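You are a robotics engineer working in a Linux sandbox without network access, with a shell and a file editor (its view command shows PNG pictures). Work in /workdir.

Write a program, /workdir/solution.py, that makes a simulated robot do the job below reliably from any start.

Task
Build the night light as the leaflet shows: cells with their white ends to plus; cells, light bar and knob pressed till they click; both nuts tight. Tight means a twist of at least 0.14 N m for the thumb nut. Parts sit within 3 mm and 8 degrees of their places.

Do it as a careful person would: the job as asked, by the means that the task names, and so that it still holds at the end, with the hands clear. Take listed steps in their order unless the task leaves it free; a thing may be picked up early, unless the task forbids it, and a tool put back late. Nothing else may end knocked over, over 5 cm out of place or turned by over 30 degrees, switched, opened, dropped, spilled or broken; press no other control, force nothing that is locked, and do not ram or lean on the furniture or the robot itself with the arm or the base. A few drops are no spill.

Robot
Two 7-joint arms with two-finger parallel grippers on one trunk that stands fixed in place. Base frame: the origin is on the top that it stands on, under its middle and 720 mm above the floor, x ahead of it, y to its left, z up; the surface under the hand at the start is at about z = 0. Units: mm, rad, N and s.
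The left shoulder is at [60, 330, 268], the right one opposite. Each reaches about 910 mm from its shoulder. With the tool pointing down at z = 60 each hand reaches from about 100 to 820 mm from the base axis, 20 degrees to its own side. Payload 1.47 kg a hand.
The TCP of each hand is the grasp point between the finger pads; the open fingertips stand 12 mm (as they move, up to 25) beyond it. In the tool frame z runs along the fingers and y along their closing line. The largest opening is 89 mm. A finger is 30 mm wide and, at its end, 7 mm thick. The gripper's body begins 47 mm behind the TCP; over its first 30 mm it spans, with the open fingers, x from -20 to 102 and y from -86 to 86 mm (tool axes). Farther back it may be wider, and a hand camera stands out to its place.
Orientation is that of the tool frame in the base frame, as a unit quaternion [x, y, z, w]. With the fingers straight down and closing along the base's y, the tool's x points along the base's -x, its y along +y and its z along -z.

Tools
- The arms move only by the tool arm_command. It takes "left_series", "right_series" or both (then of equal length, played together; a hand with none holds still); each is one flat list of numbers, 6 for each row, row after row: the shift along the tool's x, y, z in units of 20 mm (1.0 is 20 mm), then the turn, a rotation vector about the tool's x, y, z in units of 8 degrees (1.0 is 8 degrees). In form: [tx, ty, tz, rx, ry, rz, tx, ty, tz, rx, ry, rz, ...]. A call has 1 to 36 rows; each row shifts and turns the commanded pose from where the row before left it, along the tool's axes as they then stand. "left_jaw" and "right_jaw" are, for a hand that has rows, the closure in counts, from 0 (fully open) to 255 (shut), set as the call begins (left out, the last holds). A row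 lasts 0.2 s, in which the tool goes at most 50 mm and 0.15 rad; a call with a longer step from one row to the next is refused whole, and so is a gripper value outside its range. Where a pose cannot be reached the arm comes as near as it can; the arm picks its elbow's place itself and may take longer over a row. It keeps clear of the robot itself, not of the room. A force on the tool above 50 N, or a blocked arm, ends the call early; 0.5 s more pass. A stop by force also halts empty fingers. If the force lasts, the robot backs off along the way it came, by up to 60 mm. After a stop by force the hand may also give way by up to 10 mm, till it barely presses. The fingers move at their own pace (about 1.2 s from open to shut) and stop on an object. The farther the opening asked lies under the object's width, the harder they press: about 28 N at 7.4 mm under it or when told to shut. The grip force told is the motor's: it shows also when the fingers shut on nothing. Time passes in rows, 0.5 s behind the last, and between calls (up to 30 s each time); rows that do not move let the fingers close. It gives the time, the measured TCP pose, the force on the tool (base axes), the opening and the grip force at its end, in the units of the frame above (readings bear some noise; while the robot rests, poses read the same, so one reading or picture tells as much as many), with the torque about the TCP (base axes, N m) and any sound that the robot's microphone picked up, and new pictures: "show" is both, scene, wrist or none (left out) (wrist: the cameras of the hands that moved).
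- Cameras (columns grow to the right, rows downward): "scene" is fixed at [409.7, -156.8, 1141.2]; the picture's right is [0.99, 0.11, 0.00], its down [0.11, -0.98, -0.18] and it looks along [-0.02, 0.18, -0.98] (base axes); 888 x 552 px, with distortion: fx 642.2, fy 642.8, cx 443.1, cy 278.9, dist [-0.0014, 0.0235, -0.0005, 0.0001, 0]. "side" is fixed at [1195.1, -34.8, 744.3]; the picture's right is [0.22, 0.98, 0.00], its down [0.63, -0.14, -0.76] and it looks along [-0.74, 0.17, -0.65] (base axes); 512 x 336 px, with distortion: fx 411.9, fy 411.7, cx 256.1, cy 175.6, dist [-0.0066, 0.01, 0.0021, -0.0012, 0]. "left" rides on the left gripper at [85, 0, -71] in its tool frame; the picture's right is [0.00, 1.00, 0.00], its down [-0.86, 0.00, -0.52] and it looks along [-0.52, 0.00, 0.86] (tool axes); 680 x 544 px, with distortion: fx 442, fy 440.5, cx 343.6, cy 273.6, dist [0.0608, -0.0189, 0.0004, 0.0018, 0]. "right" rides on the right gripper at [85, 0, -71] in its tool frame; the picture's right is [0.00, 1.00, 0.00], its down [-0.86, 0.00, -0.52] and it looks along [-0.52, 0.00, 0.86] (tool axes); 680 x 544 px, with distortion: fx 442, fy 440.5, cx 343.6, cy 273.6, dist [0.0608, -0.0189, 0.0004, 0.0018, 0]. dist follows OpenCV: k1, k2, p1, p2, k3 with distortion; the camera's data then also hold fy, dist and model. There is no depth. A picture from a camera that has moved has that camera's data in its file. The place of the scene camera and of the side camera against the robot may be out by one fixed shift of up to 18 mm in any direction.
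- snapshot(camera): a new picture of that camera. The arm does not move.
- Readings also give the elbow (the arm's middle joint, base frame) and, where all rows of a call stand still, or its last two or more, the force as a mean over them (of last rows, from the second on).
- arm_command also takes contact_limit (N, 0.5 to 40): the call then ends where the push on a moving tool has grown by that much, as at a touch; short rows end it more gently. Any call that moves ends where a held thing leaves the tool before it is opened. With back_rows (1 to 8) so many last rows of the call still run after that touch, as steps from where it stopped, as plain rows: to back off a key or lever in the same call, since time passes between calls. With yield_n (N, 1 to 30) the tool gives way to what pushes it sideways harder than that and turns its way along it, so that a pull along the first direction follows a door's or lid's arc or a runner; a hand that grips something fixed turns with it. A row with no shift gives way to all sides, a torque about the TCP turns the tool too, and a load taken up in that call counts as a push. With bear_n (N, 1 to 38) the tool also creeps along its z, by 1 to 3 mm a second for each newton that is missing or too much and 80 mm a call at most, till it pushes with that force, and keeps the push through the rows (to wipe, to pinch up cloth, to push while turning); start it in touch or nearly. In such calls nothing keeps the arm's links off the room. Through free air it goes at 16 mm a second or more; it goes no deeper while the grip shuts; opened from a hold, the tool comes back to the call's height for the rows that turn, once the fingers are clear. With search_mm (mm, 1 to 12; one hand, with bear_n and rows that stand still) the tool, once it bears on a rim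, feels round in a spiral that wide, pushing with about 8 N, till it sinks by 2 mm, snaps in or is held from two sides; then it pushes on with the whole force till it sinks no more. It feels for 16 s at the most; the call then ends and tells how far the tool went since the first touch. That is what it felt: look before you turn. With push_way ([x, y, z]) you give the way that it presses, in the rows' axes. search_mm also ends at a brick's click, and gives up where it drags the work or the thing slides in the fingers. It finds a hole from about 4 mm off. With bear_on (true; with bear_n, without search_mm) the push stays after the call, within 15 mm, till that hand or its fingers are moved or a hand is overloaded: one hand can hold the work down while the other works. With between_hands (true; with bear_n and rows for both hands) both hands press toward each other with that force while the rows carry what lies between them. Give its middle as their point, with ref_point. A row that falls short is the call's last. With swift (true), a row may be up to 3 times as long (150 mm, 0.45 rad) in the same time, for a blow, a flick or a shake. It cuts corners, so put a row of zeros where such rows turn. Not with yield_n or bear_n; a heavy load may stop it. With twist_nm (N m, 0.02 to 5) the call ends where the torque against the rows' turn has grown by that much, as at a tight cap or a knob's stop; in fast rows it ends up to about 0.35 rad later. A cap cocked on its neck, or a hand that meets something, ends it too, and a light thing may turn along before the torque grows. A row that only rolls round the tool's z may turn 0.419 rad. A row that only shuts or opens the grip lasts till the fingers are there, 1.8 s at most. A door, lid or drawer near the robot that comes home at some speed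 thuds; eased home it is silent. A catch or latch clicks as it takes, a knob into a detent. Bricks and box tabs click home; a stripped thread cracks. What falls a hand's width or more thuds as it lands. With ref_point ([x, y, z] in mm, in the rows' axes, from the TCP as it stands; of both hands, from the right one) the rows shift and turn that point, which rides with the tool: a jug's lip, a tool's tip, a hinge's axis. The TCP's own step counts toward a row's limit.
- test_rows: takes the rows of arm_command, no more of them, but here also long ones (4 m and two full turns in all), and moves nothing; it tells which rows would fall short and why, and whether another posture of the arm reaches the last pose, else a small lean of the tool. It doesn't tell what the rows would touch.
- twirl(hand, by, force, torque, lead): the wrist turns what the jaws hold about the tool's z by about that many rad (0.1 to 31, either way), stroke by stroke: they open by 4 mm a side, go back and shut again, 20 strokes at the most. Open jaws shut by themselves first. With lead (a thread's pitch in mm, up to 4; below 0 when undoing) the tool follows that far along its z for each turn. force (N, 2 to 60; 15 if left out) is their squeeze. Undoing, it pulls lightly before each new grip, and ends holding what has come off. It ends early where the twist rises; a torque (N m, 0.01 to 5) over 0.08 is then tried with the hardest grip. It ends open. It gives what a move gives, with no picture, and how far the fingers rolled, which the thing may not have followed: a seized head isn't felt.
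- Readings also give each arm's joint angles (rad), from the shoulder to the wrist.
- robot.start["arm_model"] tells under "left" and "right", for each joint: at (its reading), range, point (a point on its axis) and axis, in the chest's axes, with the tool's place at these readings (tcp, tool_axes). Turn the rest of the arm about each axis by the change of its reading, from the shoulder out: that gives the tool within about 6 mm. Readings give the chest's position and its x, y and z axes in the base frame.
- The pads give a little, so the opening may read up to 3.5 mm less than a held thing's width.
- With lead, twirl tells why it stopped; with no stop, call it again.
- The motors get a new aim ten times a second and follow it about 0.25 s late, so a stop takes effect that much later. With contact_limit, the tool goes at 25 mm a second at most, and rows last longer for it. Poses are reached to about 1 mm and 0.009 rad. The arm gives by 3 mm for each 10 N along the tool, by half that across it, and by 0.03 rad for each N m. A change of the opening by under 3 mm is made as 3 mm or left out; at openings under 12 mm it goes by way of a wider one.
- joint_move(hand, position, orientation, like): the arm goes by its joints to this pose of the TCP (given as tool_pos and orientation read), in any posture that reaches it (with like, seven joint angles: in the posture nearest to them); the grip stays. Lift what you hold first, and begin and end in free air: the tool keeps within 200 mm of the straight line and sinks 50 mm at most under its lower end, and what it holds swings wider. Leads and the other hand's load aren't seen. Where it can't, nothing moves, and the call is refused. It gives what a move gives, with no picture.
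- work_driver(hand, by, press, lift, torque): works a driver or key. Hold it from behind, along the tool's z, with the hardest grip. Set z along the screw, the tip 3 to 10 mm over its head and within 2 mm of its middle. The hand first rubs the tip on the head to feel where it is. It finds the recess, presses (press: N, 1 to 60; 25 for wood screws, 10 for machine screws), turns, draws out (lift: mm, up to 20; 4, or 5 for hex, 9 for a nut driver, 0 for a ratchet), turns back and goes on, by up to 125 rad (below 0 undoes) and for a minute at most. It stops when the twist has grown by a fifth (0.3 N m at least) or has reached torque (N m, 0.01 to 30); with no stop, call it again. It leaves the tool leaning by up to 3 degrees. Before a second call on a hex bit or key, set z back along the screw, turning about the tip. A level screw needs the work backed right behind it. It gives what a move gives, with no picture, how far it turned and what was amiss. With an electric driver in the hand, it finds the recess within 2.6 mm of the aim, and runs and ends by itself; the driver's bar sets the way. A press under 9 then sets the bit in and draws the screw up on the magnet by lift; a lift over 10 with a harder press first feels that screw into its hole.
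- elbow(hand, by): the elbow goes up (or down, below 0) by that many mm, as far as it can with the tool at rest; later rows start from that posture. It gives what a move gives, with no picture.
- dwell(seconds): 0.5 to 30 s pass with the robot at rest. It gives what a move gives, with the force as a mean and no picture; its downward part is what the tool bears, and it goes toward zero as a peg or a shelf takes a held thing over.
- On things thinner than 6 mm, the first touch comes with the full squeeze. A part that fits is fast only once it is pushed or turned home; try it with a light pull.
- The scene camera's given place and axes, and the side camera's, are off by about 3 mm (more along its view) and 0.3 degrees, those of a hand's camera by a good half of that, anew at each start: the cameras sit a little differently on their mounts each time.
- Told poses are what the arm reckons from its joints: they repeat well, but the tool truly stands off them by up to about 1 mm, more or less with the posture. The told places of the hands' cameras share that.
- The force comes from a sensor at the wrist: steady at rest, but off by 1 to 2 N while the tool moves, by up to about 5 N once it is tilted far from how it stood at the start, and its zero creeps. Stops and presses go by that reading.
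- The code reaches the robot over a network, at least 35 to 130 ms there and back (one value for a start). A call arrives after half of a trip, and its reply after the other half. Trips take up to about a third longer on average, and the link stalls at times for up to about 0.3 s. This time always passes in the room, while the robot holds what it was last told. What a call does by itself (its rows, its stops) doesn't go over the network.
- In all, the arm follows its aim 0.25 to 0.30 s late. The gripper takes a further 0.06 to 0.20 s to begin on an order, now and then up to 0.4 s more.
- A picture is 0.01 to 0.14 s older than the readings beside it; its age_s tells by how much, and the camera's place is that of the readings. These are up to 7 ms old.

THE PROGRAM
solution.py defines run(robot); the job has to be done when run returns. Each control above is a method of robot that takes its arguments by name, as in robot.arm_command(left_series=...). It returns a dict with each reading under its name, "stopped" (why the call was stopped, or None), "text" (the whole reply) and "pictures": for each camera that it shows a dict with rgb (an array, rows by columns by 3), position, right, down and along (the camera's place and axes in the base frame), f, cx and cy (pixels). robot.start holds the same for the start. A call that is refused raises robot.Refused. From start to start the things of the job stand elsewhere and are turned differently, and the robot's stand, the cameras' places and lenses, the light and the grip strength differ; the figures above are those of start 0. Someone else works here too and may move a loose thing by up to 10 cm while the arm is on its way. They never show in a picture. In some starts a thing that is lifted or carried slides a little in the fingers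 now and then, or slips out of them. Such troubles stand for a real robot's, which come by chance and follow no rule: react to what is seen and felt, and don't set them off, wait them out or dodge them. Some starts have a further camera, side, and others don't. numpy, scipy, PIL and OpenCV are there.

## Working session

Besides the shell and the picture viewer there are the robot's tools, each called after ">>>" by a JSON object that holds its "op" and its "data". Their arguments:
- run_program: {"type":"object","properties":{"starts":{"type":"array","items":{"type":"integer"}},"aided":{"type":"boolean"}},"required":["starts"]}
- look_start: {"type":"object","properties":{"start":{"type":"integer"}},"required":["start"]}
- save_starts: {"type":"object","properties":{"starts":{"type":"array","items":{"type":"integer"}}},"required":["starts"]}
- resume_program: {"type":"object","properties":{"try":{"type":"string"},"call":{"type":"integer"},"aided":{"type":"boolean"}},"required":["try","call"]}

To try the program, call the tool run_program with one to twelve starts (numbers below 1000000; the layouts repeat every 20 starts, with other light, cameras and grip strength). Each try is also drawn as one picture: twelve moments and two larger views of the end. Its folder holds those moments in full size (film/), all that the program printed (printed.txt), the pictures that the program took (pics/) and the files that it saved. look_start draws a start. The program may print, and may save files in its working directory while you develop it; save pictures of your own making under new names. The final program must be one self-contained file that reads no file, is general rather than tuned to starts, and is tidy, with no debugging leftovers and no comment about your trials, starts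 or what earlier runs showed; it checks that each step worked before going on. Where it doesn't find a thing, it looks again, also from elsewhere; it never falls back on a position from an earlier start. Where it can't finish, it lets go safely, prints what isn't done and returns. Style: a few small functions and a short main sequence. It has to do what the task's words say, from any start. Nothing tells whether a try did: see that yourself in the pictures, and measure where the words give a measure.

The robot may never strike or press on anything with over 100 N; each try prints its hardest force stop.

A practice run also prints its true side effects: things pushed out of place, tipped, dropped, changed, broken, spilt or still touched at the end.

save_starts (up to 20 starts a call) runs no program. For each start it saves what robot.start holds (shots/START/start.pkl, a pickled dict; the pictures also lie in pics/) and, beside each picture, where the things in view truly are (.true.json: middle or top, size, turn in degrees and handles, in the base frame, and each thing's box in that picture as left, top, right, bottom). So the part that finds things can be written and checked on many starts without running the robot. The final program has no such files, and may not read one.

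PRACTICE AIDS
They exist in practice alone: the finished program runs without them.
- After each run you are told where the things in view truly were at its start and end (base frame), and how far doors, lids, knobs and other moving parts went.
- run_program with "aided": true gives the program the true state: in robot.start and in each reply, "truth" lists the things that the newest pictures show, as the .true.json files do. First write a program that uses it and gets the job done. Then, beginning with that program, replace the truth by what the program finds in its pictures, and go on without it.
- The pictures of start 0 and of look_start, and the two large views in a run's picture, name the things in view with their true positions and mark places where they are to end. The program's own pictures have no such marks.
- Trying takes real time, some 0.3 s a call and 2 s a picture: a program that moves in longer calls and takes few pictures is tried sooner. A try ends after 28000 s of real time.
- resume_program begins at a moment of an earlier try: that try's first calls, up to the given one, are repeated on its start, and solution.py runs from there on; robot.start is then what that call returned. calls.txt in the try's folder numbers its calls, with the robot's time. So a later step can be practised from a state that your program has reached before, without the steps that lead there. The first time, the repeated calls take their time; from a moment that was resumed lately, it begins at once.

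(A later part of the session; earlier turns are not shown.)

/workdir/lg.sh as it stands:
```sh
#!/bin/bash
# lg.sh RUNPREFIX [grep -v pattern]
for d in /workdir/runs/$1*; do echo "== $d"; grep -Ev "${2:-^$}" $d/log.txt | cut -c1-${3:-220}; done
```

>>> {"op": "run_program", "data": {"starts": [19,13], "aided": true}}

```text
start 19: the program ran to its end; ended at 72 s after 35 calls; force stops 0; side effects: nl cell1 is still touched; picture: runs/011_start19/film.png
truly, at the start (base frame, mm): slotted cover middle [382.0, 75.0, 29.0], turned 67.0 degrees; forest panel middle [580.0, 305.0, 38.0], turned 90.0 degrees; mountain panel middle [495.0, 305.0, 52.0], turned 90.0 degrees; sun panel middle [408.0, 305.0, 68.0], turned 90.0 degrees; battery cell middle [536.0, -238.0, 7.0], turned -1.0 degrees; battery cell middle [356.0, -122.0, 17.0], turned 80.0 degrees; light bar middle [584.0, -152.0, 20.0], turned -25.0 degrees; thumb nut middle [440.0, -145.0, 29.0], turned 90.0 degrees; thumb nut middle [440.0, -80.0, 29.0], turned 90.0 degrees; dimmer knob middle [640.0, -56.0, 18.0], turned -38.0 degrees; night light leaflet middle [190.0, 43.0, 133.0], turned 86.0 degrees; night light kit board middle [490.0, 100.0, 14.0], turned 90.0 degrees; night light base middle [520.0, 100.0, 39.0], turned 90.0 degrees
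truly, at the end (base frame, mm): slotted cover middle [382.0, 75.0, 29.0], turned 67.0 degrees; forest panel middle [580.0, 305.0, 38.0], turned 90.0 degrees; mountain panel middle [495.0, 305.0, 52.0], turned 90.0 degrees; sun panel middle [408.0, 305.0, 68.0], turned 90.0 degrees; battery cell middle [536.0, -238.0, 7.0], turned -1.0 degrees; battery cell middle [457.0, 129.0, 73.0], turned 90.0 degrees; light bar middle [584.0, -152.0, 20.0], turned -25.0 degrees; thumb nut middle [440.0, -145.0, 29.0], turned 90.0 degrees; thumb nut middle [440.0, -80.0, 29.0], turned 90.0 degrees; dimmer knob middle [640.0, -56.0, 18.0], turned -38.0 degrees; night light kit board middle [490.0, 100.0, 14.0], turned 90.0 degrees; night light base middle [520.0, 100.0, 39.0], turned 90.0 degrees; night light leaflet middle [190.0, 43.0, 133.0], turned 86.0 degrees
the base is not where it was

start 13: the program ran to its end; ended at 137 s after 84 calls; force stops 0; side effects: none; picture: runs/011_start13/film.png
truly, at the start (base frame, mm): slotted cover middle [343.0, 81.0, 29.0], turned 45.0 degrees; forest panel middle [626.0, 88.0, 38.0], turned 45.0 degrees; mountain panel middle [566.0, 148.0, 52.0], turned 45.0 degrees; sun panel middle [505.0, 210.0, 68.0], turned 45.0 degrees; battery cell middle [161.0, -218.0, 7.0], turned 79.0 degrees; battery cell middle [317.0, -152.0, 17.0], turned 2.0 degrees; light bar middle [506.0, -129.0, 12.0], turned 85.0 degrees; thumb nut middle [209.0, -131.0, 29.0], turned 45.0 degrees; thumb nut middle [255.0, -85.0, 29.0], turned 45.0 degrees; dimmer knob middle [313.0, -288.0, 18.0], turned -42.0 degrees; night light leaflet middle [218.0, 236.0, 133.0], turned 51.0 degrees; night light kit board middle [417.0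, 7.0, 14.0], turned 45.0 degrees; night light base middle [438.0, -14.0, 39.0], turned 45.0 degrees
truly, at the end (base frame, mm): slotted cover middle [343.0, 81.0, 29.0], turned 45.0 degrees; forest panel middle [626.0, 88.0, 38.0], turned 45.0 degrees; mountain panel middle [566.0, 148.0, 52.0], turned 45.0 degrees; sun panel middle [505.0, 210.0, 68.0], turned 45.0 degrees; battery cell middle [161.0, -218.0, 7.0], turned 79.0 degrees; battery cell middle [445.0, 18.0, 31.0], turned 45.0 degrees; light bar middle [506.0, -129.0, 12.0], turned 85.0 degrees; thumb nut middle [209.0, -131.0, 29.0], turned 45.0 degrees; thumb nut middle [255.0, -85.0, 29.0], turned 45.0 degrees; dimmer knob middle [313.0, -288.0, 18.0], turned -42.0 degrees; night light base middle [437.0, -15.0, 39.0], turned 45.0 degrees; night light kit board middle [417.0, 7.0, 14.0], turned 45.0 degrees
CRASH getattr(s.r, name)(**k)
             ~~~~~~~~~~~~~~~~~~^^^^^
           ~~~~~~~~~~~~^^
Refused: it found no way there; nothing moved
```

```bash
cd /workdir; ./lg.sh 011 '^ +(File|~|r =|try|return|raise)' 200
```

```text
== /workdir/runs/011_start13
#4 8s    go l [260 470 420] q [0.6 -1.0 -0.5 2.0 -0.4 2.0 0.7] links 37
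#6 14s    go r [230 -130 430] q [1.3 -0.9 0.0 2.3 -0.5 1.6 1.3] links 45
#8 17s    go r [520 -150 380] q [0.8 -0.3 -0.3 2.1 -0.4 0.9 0.7] links 45
#9 18s calibrate [0.94 0.28 0.71] 0.75
#11 21s    go r [260 -470 420] q [0.6 -1.0 -0.5 2.1 -0.4 2.0 0.7] links 37
#13 24s    go l [230 130 430] q [1.3 -0.9 0.0 2.3 -0.5 1.6 1.3] links 45
#15 26s    go l [520 150 380] q [0.8 -0.3 -0.3 2.1 -0.4 0.9 0.7] links 45
#16 27s calibrate [-1.32 2.18 -0.37] 0.80
#16 27s search board 0.52 [417.7 8.1 13.0] yaw 45.0 lean 0.0 | true [417.0, 7.0, 14.0] yaw 45.0 tilt 0 d [0.7 1.1 -1.0]
#16 27s search leaflet 0.50 [218.2 235.0 133.6] yaw 51.1 lean 0.0 | true [218.0, 236.0, 133.0] yaw 51.0 tilt 0 d [0.2 -1.0 0.6]
#16 27s search base 0.63 [438.5 -13.6 38.6] yaw 45.1 lean 0.0 | true [438.0, -14.0, 39.0] yaw 45.0 tilt 0 d [0.5 0.4 -0.4]
#16 27s search cover 0.81 [342.8 81.7 29.0] yaw -134.9 lean 0.4 | true [343.0, 81.0, 29.0] yaw 45.0 tilt 0 d [-0.2 0.7 0.0]
#16 27s search forest panel 0.59 [626.1 89.7 37.9] yaw -134.7 lean 0.0 | true [626.0, 88.0, 38.0] yaw 45.0 tilt 0 d [0.1 1.7 -0.1]
#16 27s search mountain panel 0.82 [565.9 149.1 51.6] yaw 45.1 lean 0.3 | true [566.0, 148.0, 52.0] yaw 45.0 tilt 0 d [-0.1 1.1 -0.4]
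#16 27s search sun panel 0.52 [503.6 210.1 68.0] yaw -134.3 lean 0.9 | true [505.0, 210.0, 68.0] yaw 45.0 tilt 1 d [-1.4 0.1 -0.0]
#16 27s search light bar 0.50 [506.4 -128.3 14.5] yaw 86.2 lean 11.1 | true [506.0, -129.0, 12.0] yaw 85.0 tilt 4 d [0.4 0.7 2.5]
#16 27s search thumb nut 0.77 [254.8 -84.7 28.9] yaw -0.1 lean 0.0 | true [255.0, -85.0, 29.0] yaw 45.0 tilt 0 d [-0.2 0.3 -0.1]
#16 27s search thumb nut 0.70 [208.9 -130.7 28.5] yaw 1.2 lean 0.1 | true [209.0, -131.0, 29.0] yaw 45.0 tilt 0 d [-0.1 0.3 -0.5]
#16 27s search cell 0.81 [317.1 -151.8 16.3] yaw 2.0 lean 5.5 | true [317.0, -152.0, 17.0] yaw 2.0 tilt 97 d [0.1 0.2 -0.7]
#16 27s search cell 0.73 [161.7 -217.7 6.6] yaw 79.3 lean 2.6 | true [161.0, -218.0, 7.0] yaw 79.0 tilt 0 d [0.7 0.3 -0.4]
#16 27s search knob 0.30 [299.0 -143.4 21.2] yaw -133.9 lean 90.8 | true [313.0, -288.0, 18.0] yaw -42.0 tilt 0 d [-14.0 144.6 3.2]
#17 41s    go l [487 -14 189] q [0.7 0.3 0.0 1.8 -0.0 1.1 0.7] links 45
#19 44s    go l [438 -62 189] q [0.8 0.3 0.0 1.8 -0.0 1.1 -0.8] links 45
#20 45s   refit base n2 0.64 [438.1 -14.0 38.9] yaw 45.2 lean 0.0 | true [438.0, -14.0, 39.0] yaw 45.0 tilt 0 d [0.1 -0.0 -0.1]
#20 45s   refit board n2 0.71 [416.8 7.2 12.9] yaw 45.2 lean 0.0 | true [417.0, 7.0, 14.0] yaw 45.0 tilt 0 d [-0.2 0.2 -1.1]
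#20 45s   refit light bar n2 0.65 [506.2 -128.3 13.1] yaw 85.5 lean 4.9 | true [506.0, -129.0, 12.0] yaw 85.0 tilt 4 d [0.2 0.7 1.1]
#22 47s    go l [317 -158 96] q [1.1 0.4 0.0 1.9 -0.0 0.8 -0.5] links 45
#24 51s    go l [323 -152 96] q [1.1 0.4 -0.0 1.9 0.0 0.8 1.1] links 45
#25 51s   refit cell n2 0.80 [316.7 -151.7 17.2] yaw 1.7 lean 3.0 | true [317.0, -152.0, 17.0] yaw 2.0 tilt 97 d [-0.3 0.3 0.2]
#25 51s   refit board n2 0.41 [416.3 7.9 12.7] yaw 45.1 lean 0.0 | true [417.0, 7.0, 14.0] yaw 45.0 tilt 0 d [-0.7 0.9 -1.3]
#25 51s   refit knob n2 0.10 [298.1 -145.9 22.2] yaw -137.6 lean 88.8 | true [313.0, -288.0, 18.0] yaw -42.0 tilt 0 d [-14.9 142.1 4.2]
#25 51s plan cell direct inf 
#25 51s plan cell detour 2.3 left gap 27 grip [18.0 0.0 28.7] z [0.00 -0.00 -1.00] tool z [0.00 0.01 -1.00]
#26 54s    go l [334 -152 84] q [1.0 0.5 0.0 1.9 -0.0 0.8 1.1] links 45
#29 58s    reach err [-0.3 0.0 -0.5] l [334.3 -151.6 54.6] gap 26.9 F [0.0 0.0 0.0] Mz 0.0
#30 60s    touch False l [334.0 -151.1 39.7] gap 26.9 F [0.1 -0.1 0.4] Mz 0.0
#33 64s picked cell last look 0.83 [316.8 -151.8 17.2] yaw 1.8 lean 0.6 in tool [-18.2 0.0 22.5] gap 14.1
#36 68s    go l [251 -22 75] q [1.0 0.0 0.0 2.5 -0.0 0.6 1.1] links 45
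#40 72s    reach err [0.0 0.4 -0.1] l [251.2 -21.3 47.5] gap 14.1 F [0.0 0.0 0.0] Mz 0.0
#41 74s     >> stopped in row 7 (left hand): the force on the tool changed by as much as was asked; the commanded pose now lies on the row's line, as far along as the tool got
#41 74s    touch True l [251.5 -21.9 39.8] gap 14.1 F [0.2 0.3 0.9] Mz 0.01
#43 77s set down [233.4 -21.9 17.2] yaw -0.0 lean 0.2
#44 78s    go l [239 -22 97] q [1.0 -0.0 0.1 2.5 -0.0 0.7 1.1] links 45
#46 82s    go l [233 -28 97] q [1.0 -0.0 0.1 2.5 0.0 0.7 -0.5] links 45
#47 82s   refit cell n2 0.84 [233.0 -19.9 17.1] yaw 0.3 lean 0.3 | true [233.0, -20.0, 17.0] yaw 0.0 tilt 114 d [0.0 0.1 0.1]
#47 82s   refit board n2 0.72 [417.3 8.1 12.9] yaw 45.3 lean 0.0 | true [417.0, 7.0, 14.0] yaw 45.0 tilt 0 d [0.3 1.1 -1.1]
#47 82s plan cell direct 0.5 left gap 27 grip [0.0 0.0 28.7] z [0.00 -0.00 -1.00] tool z [0.00 0.00 -1.00]
#47 82s plan cell detour 0.1 left gap 62 grip [0.0 0.0 26.4] z [-0.00 -0.00 -1.00] tool z [0.00 0.00 -1.00]
#48 86s    go l [233 -20 84] q [1.0 -0.0 0.1 2.5 -0.0 0.6 1.1] links 45
#51 89s    reach err [-0.3 0.3 -0.1] l [232.9 -19.6 54.8] gap 26.9 F [0.0 0.0 0.0] Mz 0.01
#52 92s    touch False l [233.0 -20.3 38.4] gap 26.9 F [0.1 0.2 0.0] Mz 0.0
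#55 96s picked cell last look 0.83 [233.3 -19.9 17.1] yaw 0.2 lean 0.3 in tool [0.3 -0.0 21.4] gap 14.1
#58 101s    go l [414 51 95] q [0.7 0.1 -0.1 2.3 0.0 0.7 1.4] links 45
#59 102s   held 0.77 in tool [0.4 -0.1 21.5] turn [-0.0 0.2 -0.0] [414.2 51.2 74.0] yaw 45.1 lean 0.3 | true [414.0, 51.0, 74.0] yaw 45.0 tilt 113 d [0.2 0.2 -0.0]
#59 102s   refit base n1 0.61 [437.6 -15.3 38.1] yaw 45.0 lean 0.0 | true [438.0, -14.0, 39.0] yaw 45.0 tilt 0 d [-0.4 -1.3 -0.9]
#60 103s    go l [446 18 77] q [0.7 0.3 -0.0 2.1 0.0 0.7 1.4] links 45
#61 103s   held 0.83 in tool [0.4 -0.1 21.5] turn [-0.0 0.2 -0.0] [445.9 19.3 54.7] yaw 45.2 lean 0.3 | true [446.0, 19.0, 55.0] yaw 45.0 tilt 113 d [-0.1 0.3 -0.3]
#61 103s   refit base n2 0.61 [437.3 -15.1 38.1] yaw 45.2 lean 0.0 | true [438.0, -14.0, 39.0] yaw 45.0 tilt 0 d [-0.7 -1.1 -0.9]
#65 108s    reach err [0.3 -0.2 0.0] l [445.6 18.0 66.6] gap 14.1 F [0.0 0.0 0.0] Mz 0.0
#66 110s     >> stopped in row 7 (left hand): the force on the tool changed by as much as was asked; the commanded pose now lies on the row's line, as far along as the tool got
#66 110s    touch True l [445.9 18.2 57.9] gap 14.1 F [0.2 0.2 0.5] Mz 0.02
#67 111s    push 4 l [445.1 17.9 57.6] gap 14.1 F [0.3 -0.2 4.1] Mz 0.04
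#71 117s    reach err [-0.2 -0.4 0.8] l [445.2 18.1 76.0] gap 0.0 F [0.0 0.0 0.0] Mz 0.0
#72 119s     >> stopped in row 8 (left hand): the force on the tool changed by as much as was asked; the commanded pose now lies on the row's line, as far along as the tool got
#72 119s    touch True l [445.5 17.8 67.0] gap 0.0 F [-0.1 0.0 -0.1] Mz 0.0
#73 120s    push 5 l [444.9 18.3 66.5] gap 0.0 F [0.0 0.4 4.5] Mz 0.0
#74 122s    push 10 l [444.7 18.4 64.4] gap 0.0 F [0.1 -0.3 5.0] Mz 0.0
#75 124s     >> heard: snap
#75 124s    push 15 l [443.7 19.4 61.9] gap 0.0 F [0.5 0.3 9.9] Mz 0.02
#76 125s    push 20 l [443.8 19.3 61.7] gap 0.0 F [0.2 0.0 19.3] Mz 0.0
#77 128s    push 0 l [443.5 19.6 62.1] gap 0.0 F [1.0 -1.0 2.3] Mz -0.02
#78 130s === DONE cell (3 cpu)
#80 132s    go l [167 -215 86] q [1.4 0.5 0.0 1.9 -0.0 0.8 1.9] links 45
#82 136s    go l [165 -223 86] q [1.3 0.5 0.0 1.8 -0.0 0.8 0.4] links 45
#83 136s   refit cell n2 0.85 [160.7 -218.0 6.7] yaw 79.5 lean 7.1 | true [161.0, -218.0, 7.0] yaw 79.0 tilt 0 d [-0.3 -0.0 -0.3]
#83 136s   refit board n2 0.45 [416.8 7.6 13.0] yaw 45.3 lean 0.0 | true [417.0, 7.0, 14.0] yaw 45.0 tilt 0 d [-0.2 0.6 -1.0]
#83 136s plan cell direct 0.8 left gap 27 grip [-0.0 -0.0 28.7] z [0.00 0.00 -1.00] tool z [0.00 0.01 -1.00]
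#83 136s plan cell detour 0.4 left gap 27 grip [-0.0 -0.0 28.7] z [0.00 0.00 -1.00] tool z [0.00 0.01 -1.00]
#84 136s REFUSED joint_move it found no way there; nothing moved
#84 136s Traceback (most recent call last):
    install(bench, kind, anchor, pose(place))
    t = _time.process_time(); r = f(*a, **k); m = after(r, *a, **k)
    pick(bench, thing, plan)
    t = _time.process_time(); r = f(*a, **k); m = after(r, *a, **k)
    bench.travel(arm, thing.frame @ plan.take_turn @ plan.grip @ pose((0, 0, -45)))
    self.follow(arm, goal)
    t = _time.process_time(); r = f(*a, **k); m = after(r, *a, **k)
    arm.swing(steps[-1], goal)
    if self.read(self.robot.joint_move(hand=self.side, position=goal[:3, 3].tolist(), orientation=orientation,
                                       like=joints.tolist())):
                                       ^^^^^^^^^^^^^^^^^^^^^
Refused: it found no way there; nothing moved

#84 136s END real 187 cpu 18
== /workdir/runs/011_start19
#3 8s    go l [260 470 420] q [0.6 -1.0 -0.5 2.0 -0.4 2.0 0.7] links 37
#4 13s    go r [230 -130 430] q [1.3 -0.9 0.0 2.3 -0.5 1.6 1.3] links 45
#6 15s    go r [520 -150 380] q [0.8 -0.3 -0.3 2.1 -0.4 0.9 0.7] links 45
#7 16s calibrate [1.69 -0.36 -2.58] 0.81
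#9 19s    go r [260 -470 420] q [0.6 -1.0 -0.5 2.0 -0.4 2.0 0.7] links 37
#11 23s    go l [230 130 430] q [1.3 -0.9 0.0 2.3 -0.5 1.6 1.3] links 45
#13 26s    go l [520 150 380] q [0.8 -0.3 -0.3 2.1 -0.4 0.9 0.7] links 45
#14 27s calibrate [2.00 0.15 -0.51] 0.75
#14 27s search board 0.37 [489.9 100.1 13.3] yaw 90.1 lean 0.0 | true [490.0, 100.0, 14.0] yaw 90.0 tilt 0 d [-0.1 0.1 -0.7]
#14 27s search leaflet 0.45 [192.1 41.7 133.5] yaw 86.4 lean 0.0 | true [190.0, 43.0, 133.0] yaw 86.0 tilt 0 d [2.1 -1.3 0.5]
#14 27s search base 0.60 [520.8 100.5 39.2] yaw 90.1 lean 0.0 | true [520.0, 100.0, 39.0] yaw 90.0 tilt 0 d [0.8 0.5 0.2]
#14 27s search cover 0.77 [382.8 75.4 29.0] yaw 67.1 lean 0.3 | true [382.0, 75.0, 29.0] yaw 67.0 tilt 0 d [0.8 0.4 0.0]
#14 27s search forest panel 0.68 [581.3 308.6 38.0] yaw -90.0 lean 0.8 | true [580.0, 305.0, 38.0] yaw 90.0 tilt 0 d [1.3 3.6 -0.0]
#14 27s search mountain panel 0.51 [495.7 303.7 51.5] yaw 90.1 lean 0.1 | true [495.0, 305.0, 52.0] yaw 90.0 tilt 0 d [0.7 -1.3 -0.5]
#14 27s search sun panel 0.78 [409.6 305.0 68.0] yaw -90.0 lean 1.4 | true [408.0, 305.0, 68.0] yaw 90.0 tilt 1 d [1.6 0.0 -0.0]
#14 27s search light bar 0.71 [585.2 -151.3 22.5] yaw 155.0 lean 3.1 | true [584.0, -152.0, 20.0] yaw -25.0 tilt 3 d [1.2 0.7 2.5]
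#14 27s search thumb nut 0.58 [441.4 -144.5 29.5] yaw -1.4 lean 0.0 | true [440.0, -145.0, 29.0] yaw 90.0 tilt 0 d [1.4 0.5 0.5]
#14 27s search thumb nut 0.58 [441.4 -79.6 29.1] yaw 0.2 lean 0.0 | true [440.0, -80.0, 29.0] yaw 90.0 tilt 0 d [1.4 0.4 0.1]
#14 27s search cell 0.77 [357.6 -121.9 17.1] yaw 80.9 lean 2.1 | true [356.0, -122.0, 17.0] yaw 80.0 tilt 167 d [1.6 0.1 0.1]
#14 27s search cell 0.71 [536.9 -237.2 7.7] yaw -0.9 lean 3.8 | true [536.0, -238.0, 7.0] yaw -1.0 tilt 0 d [0.9 0.8 0.7]
#14 27s search knob 0.86 [640.9 -55.3 17.9] yaw 1.4 lean 0.2 | true [640.0, -56.0, 18.0] yaw -38.0 tilt 0 d [0.9 0.7 -0.1]
#15 40s    go l [569 100 190] q [0.4 0.3 0.0 1.7 0.0 1.1 0.4] links 45
#17 43s    go l [521 52 190] q [0.5 0.3 0.0 1.8 -0.0 1.1 -1.0] links 45
#18 44s   refit base n2 0.64 [519.8 100.2 38.9] yaw 90.0 lean 0.0 | true [520.0, 100.0, 39.0] yaw 90.0 tilt 0 d [-0.2 0.2 -0.1]
#18 44s   refit board n2 0.58 [489.7 100.9 13.1] yaw 90.0 lean 0.0 | true [490.0, 100.0, 14.0] yaw 90.0 tilt 0 d [-0.3 0.9 -0.9]
#20 46s    go l [358 -128 97] q [1.0 0.4 0.0 1.9 -0.0 0.8 -0.6] links 45
#22 50s    go l [363 -122 97] q [1.0 0.4 0.0 1.9 -0.0 0.8 1.0] links 45
#23 51s   refit cell n2 0.76 [356.6 -121.7 17.2] yaw 80.2 lean 2.4 | true [356.0, -122.0, 17.0] yaw 80.0 tilt 167 d [0.6 0.3 0.2]
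#23 51s   refit board n2 0.61 [490.8 101.6 13.0] yaw 90.0 lean 0.0 | true [490.0, 100.0, 14.0] yaw 90.0 tilt 0 d [0.8 1.6 -1.0]
#23 51s plan cell direct 0.4 left gap 27 grip [-0.0 -0.0 28.7] z [0.00 0.00 -1.00] tool z [0.00 0.01 -1.00]
#23 51s plan cell detour 0.2 left gap 27 grip [-0.0 -0.0 28.7] z [0.00 0.00 -1.00] tool z [0.00 0.01 -1.00]
#24 54s    go l [357 -122 84] q [1.0 0.4 0.0 1.9 -0.0 0.8 -0.7] links 45
#27 58s    reach err [0.3 -0.1 0.2] l [356.7 -121.9 55.2] gap 26.4 F [0.0 0.0 0.0] Mz 0.0
#28 61s    touch False l [356.4 -122.2 38.6] gap 26.4 F [0.1 0.0 0.4] Mz 0.0
#31 66s picked cell last look 0.79 [356.4 -121.6 17.2] yaw 80.3 lean 0.3 in tool [-0.5 0.0 21.5] gap 14.0
#34 71s    go l [457 129 95] q [0.6 0.1 -0.1 2.3 0.0 0.7 -1.1] links 45
#35 72s   held 0.68 in tool [-0.3 -0.0 21.5] turn [-0.0 0.4 -0.0] [456.9 129.3 73.9] yaw 90.1 lean 0.5 | true [457.0, 129.0, 74.0] yaw 90.0 tilt 167 d [-0.1 0.3 -0.1]
#35 72s   refit base n1 0.48 [520.0 100.9 38.6] yaw 90.1 lean 0.0 | true [520.0, 100.0, 39.0] yaw 90.0 tilt 0 d [0.0 0.9 -0.4]
#35 72s !!! TROUBLE the base is not where it was
#35 72s END real 82 cpu 13
```

```bash
cd /workdir && ls && wc -l src/* && cat src/a_geom.py src/b_things.py
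```

```text
dev
fk.sh
lg.sh
mk.sh
mont.py
pics
pr.sh
runs
shots
solution.py
src
start0
truth.py
v
   96 src/a_geom.py
  196 src/b_things.py
  213 src/c_vision.py
  156 src/d_arm.py
  195 src/e_bench.py
  266 src/f_steps.py
 1122 total
"""Builds the night light kit: cells, light bar, cover, thumb nuts, knob and the three panels.

Every thing is a set of coloured convex solids. The hand cameras find it by its colours and fit its edges; grasps and
paths are chosen clear of all solids; each part is measured again in the fingers before it is put in its place.
Frames are 4x4 matrices in the robot's base frame; units are mm, rad and N.
"""
from collections import namedtuple
from functools import lru_cache
from itertools import product

import cv2
import numpy as np
from numpy import pi
from numpy.linalg import inv, norm
from scipy.ndimage import binary_dilation, distance_transform_edt
from scipy.spatial import ConvexHull
from scipy.spatial.distance import cdist
from scipy.spatial.transform import Rotation


# ---------------------------------------------------------------------------------------------------------- geometry

def pose(place=(0, 0, 0), turn=(0, 0, 0)):
    """The frame at a place, turned by a rotation vector."""
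    frame = np.eye(4)
    frame[:3, :3], frame[:3, 3] = cv2.Rodrigues(np.array(turn, float))[0], place
    return frame


def turn_of(frame):
    return Rotation.from_matrix(frame[:3, :3]).as_rotvec()


def apply(frame, points):
    return np.asarray(points, float) @ frame[:3, :3].T + frame[:3, 3]


def moved(frame, shift=(0, 0, 0), turn=(0, 0, 0)):
    """The frame shifted, and turned about its own origin, in the base's axes."""
    return pose(frame[:3, 3] + shift, turn) @ pose(-frame[:3, 3]) @ frame


def raised(frame, height):
    return moved(frame, (0, 0, height))


def downward(place, yaw, tilt=0.0):
    """A tool frame with the fingers down and the camera on the side that yaw points to; tilt raises the camera."""
    return pose(place, (0, 0, yaw)) @ pose(turn=(pi, 0, 0)) @ pose(turn=(0, tilt, 0))


def yaw_of(frame):
    """The heading of the frame's x axis, for an upright frame and for a downward one."""
    return np.arctan2(-frame[0, 1] * np.sign(frame[2, 2]), frame[1, 1] * np.sign(frame[2, 2]))


def lean_of(frame):
    """The angle between the frame's z axis and straight up."""
    return np.arccos(np.clip(frame[2, 2], -1, 1))


def levelled(frame, middle, axis):
    """The frame turned about its x or z axis (0 or 2) through the middle, till y is level and the third axis points up."""
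    turns = [pose(middle, np.eye(3)[axis] * angle) @ pose(-middle) for angle in np.arange(0, 2 * pi, 0.02)]
    return frame @ max(turns, key=lambda turn: (frame @ turn)[2, 2 - axis])


def grid(*axes):
    return np.stack(np.meshgrid(*axes, indexing="ij"), -1).reshape(-1, len(axes))


def prism(outline, low, high):
    return np.array([(x, y, z) for x, y in outline for z in (low, high)], float)


def block(length, width, low, high, x=0, y=0):
    return prism(grid((-0.5, 0.5), (-0.5, 0.5)) * (length, width) + (x, y), low, high)


def circle(radius, x=0, y=0, sides=20):
    angles = np.arange(sides) * 2 * pi / sides
    return np.column_stack([x + radius * np.cos(angles), y + radius * np.sin(angles)])


def drum(radius, low, high, x=0, y=0, sides=20):
    return prism(circle(radius, x, y, sides), low, high)


def rounded(length, width, radius):
    corners = grid((-1, 1), (-1, 1)) * (length / 2 - radius, width / 2 - radius)
    return np.vstack([circle(radius, x, y, 8) for x, y in corners])


def sheet(outline, back=-2, front=2):
    """A flat upright piece whose outline is given in x and z."""
    return prism(outline, back, front)[:, [0, 2, 1]]


# ------------------------------------------------------------------------------------------------------------ things

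class Kind:
    """A shape made of convex solids, each with the shade that it shows (None where its outline is of no use).

    It is searched for by its slices (shades and planes) at about the height level. rests are the frames in which it may
    lie, seen from an upright one on the same spot; play tells how far its height and its lean may differ from those.
    """

    def __init__(self, name, solids, step, slices=(), level=0, rests=(np.eye(4),), play=(0.5, 1e-4)):
        self.name, self.step, self.slices, self.level, self.rests, self.play = name, step, slices, level, rests, play
        hulls = [ConvexHull(corners) for _, corners in solids]
        faces = [np.unique(hull.equations.round(5), axis=0) for hull in hulls]
        self.planes = np.array([np.resize(planes, (max(map(len, faces)), 4)) for planes in faces])
        self.shades = np.array([str(shade) for shade, _ in solids])
        self.corners = [hull.points[hull.vertices] for hull in hulls]
        edges = [self.edge_points(hull) for hull in hulls]
        self.points, self.along, self.face_a, self.face_b = np.vstack(edges).transpose(1, 0, 2)
        self.point_shades = np.repeat(self.shades, [len(points) for points in edges])
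        self.surface = np.vstack([self.points, *self.corners])
        self.middle, self.half = (self.surface.max(0) + self.surface.min(0)) / 2, np.ptp(self.surface, axis=0) / 2
        self.radius = norm(self.surface - self.middle, axis=1).max()

    def edge_points(self, hull):
        """Points along a solid's edges, each with its edge's direction and the normals of the faces that meet there."""
        rows = []
        for face, side in product(range(len(hull.simplices)), range(3)):
            other = hull.neighbors[face, side]
            normals = hull.equations[[face, other], :3]
            start, end = hull.points[np.delete(hull.simplices[face], side)]
            length = norm(end - start)
            if face < other and normals[0] @ normals[1] < 0.9999 and length > 0.5:
                count = max(1, round(length / self.step))
                rows += [(start + (end - start) * (n + 0.5) / count, (end - start) / length, *normals)
                         for n in range(count)]
        return np.array(rows)

    def outside(self, points):
        """How far each point lies outside each solid (below 0 inside)."""
        return (np.tensordot(points, self.planes[..., :3], (1, 2)) + self.planes[..., 3]).max(-1)

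    def crossed(self, eye, points, grown, which=slice(None)):
        """Whether the line from the eye to each point passes through one of the solids."""
        planes = self.planes[which]
        height = planes[..., :3] @ eye + planes[..., 3] - grown
        rate = np.tensordot(points - eye, planes[..., :3], (1, 2)) + 1e-9
        share = -height / rate
        enters, leaves = np.where(rate < 0, share, 0).max(-1), np.where(rate > 0, share, 1).min(-1)
        return ((enters > 0) & (enters < np.minimum(leaves, 1))).any(-1)


class Thing:
    """A kind at a frame."""

    def __init__(self, kind, frame=np.eye(4)):
        self.kind, self.frame = kind, frame

    @property
    def middle(self):
        return apply(self.frame, self.kind.middle)

    def local(self, points):
        return (points - self.frame[:3, 3]) @ self.frame[:3, :3]

    def room_to(self, other, limit):
        """How far it is from another thing, up to the limit (below 0 where they overlap)."""
        if norm(self.middle - other.middle) < self.kind.radius + other.kind.radius + limit:
            for one, two in ((self, other), (other, self)):
                points = two.local(apply(one.frame, one.kind.surface))
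                near = (abs(points - two.kind.middle) < two.kind.half + limit).all(1)
                limit = two.kind.outside(points[near]).min(initial=limit)
        return limit


def tipped(angles, headings, height):
    """Frames leant by the angles toward so many headings, about a point at that height."""
    return [pose((0, 0, height + 3), (0, 0, 2 * pi * n / headings)) @ pose(turn=(0, angle, 0)) @ pose((0, 0, -height))
            for angle in angles for n in range(headings)]


def flat(height):
    return pose((0, 0, height))


def panel(name, shade, pieces):
    solids = [(shade, sheet(piece)) for piece in [grid((-35, 35), (0, 8)), *pieces]]
    return Kind(name, solids, 3, [(shade, pose((0, 0, 40), (pi / 2, 0, 0)))], BOARD_TOP, play=(0.5, 0.02))


def peak(x, half, foot, top):
    return [(x - half, foot), (x + half, foot), (x, top)]


BOTH_WAYS = [np.eye(4), pose(turn=(0, 0, pi))]
ON_SIDE = [2, 0, 1]
BOARD_TOP = 10
STAND_PLACES = [(205, -90), (205, -5), (205, 80)]

BOARD = Kind("board", [
    ("grey", block(600, 320, 0, BOARD_TOP)),
    ("white", block(130, 18, 10, 10.05, 0, -145)),
    *[("wood", block(7, 22, 10, 27, x, -20)) for x in (-262, -228, -180, -146)],
    *[("wood", block(8, 40, 10, 20, x, -100)) for x in (-250, -160)],
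    *[(None, drum(4, 10, 22, x, 50, 8)) for x in (-245, -180)],
    *[("wood", block(60, 5, 10, 22, x, y + side)) for x, y in STAND_PLACES for side in (-4.8, 4.8)],
], 8, [("grey", flat(10))], 0, BOTH_WAYS)

LEAFLET = Kind("leaflet", [
    ("grey", prism([(-96, 0), (96, 0), (55, 267), (53, 267)], -210, 210)[:, ON_SIDE]),
], 10, [("grey", pose((0, -21.5, 133.5), (np.arctan2(267, 149), 0, 0)))])

BASE = Kind("base", [
    ("wood", prism(rounded(190, 94, 4), 0, 10)),
    ("dark", block(116, 12.9, 10, 13, 0, 18)),
    *[("dark", block(12.4, 16, 10, 30, x, 18)) for x in (-64, 64)],
    (None, block(6, 12, 10, 28, 0, 18)),
    *[(None, block(6, 20, 10, 22, x, 18)) for x in (-46.5, -12.5, 12.5, 46.5)],
    *[(None, drum(2.5, 10, 58, x, 18, 8)) for x in (-84, 84)],
    ("white", drum(6.8, 10, 14, 0, -30)),
    (None, drum(3, 13, 22, 0, -30, 8)),
    *[("white", block(8.9, 2.05, 10.1, 10.2, x, 1)) for x in (-46.5, -12.5, 12.5, 46.5)],
    *[("white", block(2.05, 8.9, 10.1, 10.2, x, 1)) for x in (-12.5, 46.5)],
], 3, [("wood", flat(10)), ("dark", flat(14))], BOARD_TOP, BOTH_WAYS)

COVER = Kind("cover", [
    ("wood", np.vstack([prism(rounded(190, 59, 2.5), 0, 36), prism(rounded(190, 52, 2.5), 36, 38)])),
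    *[("dark", block(70.4, 4.3, 37.95, 38.05, 0, y)) for y in (-15, 0, 15)],
    *[("dark", drum(3.15, 37.95, 38.05, x, 0, 12)) for x in (-84, 84)],
], 3, [("wood", flat(38)), ("dark", flat(38))], BOARD_TOP, play=(0.5, 0.01))

BAR = Kind("light bar", [
    ("white", block(139.7, 35.8, 6.7, 13)),
    *[(None, block(4, 4, 0, 7, x)) for x in (-64, 64)],
    *[("yellow", block(4.4, 4.4, 13, 14.8, x, y)) for x, y in grid(np.arange(-36, 37, 12), (-13, 0, 13))],
], 3, [("white", flat(13))], 10, [np.eye(4), *tipped([0.3], 4, 10)], (8, 0.3))

CELL = Kind("cell", [
    ("green", drum(6.8, -24.4, 12.2, 0, 6.9, 16)[:, ON_SIDE]),
    ("white", drum(7.0, 12.2, 24.4, 0, 6.9, 16)[:, ON_SIDE]),
], 2, [("green", flat(7)), ("white", flat(7))], 6, [np.eye(4), *tipped([0.25], 2, 7)], (8, 0.3))

KNOB = Kind("knob", [
    ("dark", np.vstack([drum(10.5, 0, 15.3), drum(9.2, 15.3, 16.3)])),
    ("black", drum(3.3, -0.05, 0.05, sides=12)),
], 2, [("dark", flat(8))], 8, [np.eye(4), *tipped([0.6], 4, 8), *tipped([pi / 2], 8, 8)], (5, 0.25))

NUT = Kind("thumb nut", [
    ("yellow", drum(11, 5, 14)),
    (None, drum(7, 0, 5, sides=10)),
    ("dark", drum(3, 13.95, 14.05, sides=12)),
], 2, [("yellow", flat(13))], 20, [pose((0, 0, 12)), np.eye(4)], (3, 0.02))

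PANELS = [
    panel("forest panel", "green", [grid((-50, 50), (8, 27)), *[peak(x, 11, 27, top) for x, top in (
        (-35, 50), (-13.5, 56), (13.5, 56), (35, 50))]]),
    panel("mountain panel", "blue", [grid((-50, 50), (8, 43)), peak(0, 26, 43, 83), *[
        [(50 * side, 43), (30.5 * side, 65), (8 * side, 43)] for side in (-1, 1)]]),
    panel("sun panel", "yellow", [np.vstack([grid((-50, 50), (8,)), circle(50, 0, 66, 48)])]),
]

CLEARING = Kind("clearing", [(None, drum(45, BOARD_TOP + 5, 40))], 10)
UNSEEN = Kind("unseen", [(None, block(800, 1200, 0, 270, 515))], 20)
TABLE = Kind("table", [(None, block(4000, 4000, -100, 0))], 4000)
STAND = Kind("robot", [(None, drum(radius, 0, top, x, y, 12)) for radius, top, x, y in (
    (66, 10, 60, -330), (66, 10, 60, 330), (52, 170, 60, -330), (52, 170, 60, 330), (42, 140, 0, 0), (18, 700, 0, 0))], 10)


def tip_reach(gap):
    """How far the fingertips stand beyond the TCP at this opening."""
    return np.sqrt(55 ** 2 - ((gap - 17.5) / 2) ** 2) - 29.7


def mirrored(solids):
    return [(shade, corners * (1, side, 1)) for shade, corners in solids for side in (-1, 1)]


OPEN = 88.9
OPEN_FINGERS = Kind("fingers", mirrored([
    ("dark", sheet(rounded(29.5, 34, 2.9) + (0, -5.5), 44.45, 46.4)),
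    ("dark", sheet(rounded(31.2, 44, 2.9) + (0, -9.5), 46.15, 51.55)),
    ("dark", block(15.8, 6, -48, 1.2, 0, 55.25)),
]), 1.5)


@lru_cache(None)
def hand_kind(gap):
    """The gripper and its camera at this opening, in the tool frame."""
    tip, half = tip_reach(gap), gap / 2
    finger = np.vstack([sheet(rounded(31, 39, 3) + (0, tip - 19.3), half, half + 7),
                        block(16, 14, tip - 11, tip - 11, 0, half + 7), block(20, 20, tip - 62, tip - 55, 0, half + 22)])
    knuckles = block(32, half + 42, -90, tip - 58, 0, half / 2 + 21)
    body = [block(58, 100, -160, -47, 8.5), block(72, 36, -105, -53, 66), block(40, 80, -125, -83, -38),
            drum(50, -260, -160, sides=12)]
    return Kind("hand", mirrored([("dark", finger), (None, knuckles)]) + [(None, corners) for corners in body], 3)
```

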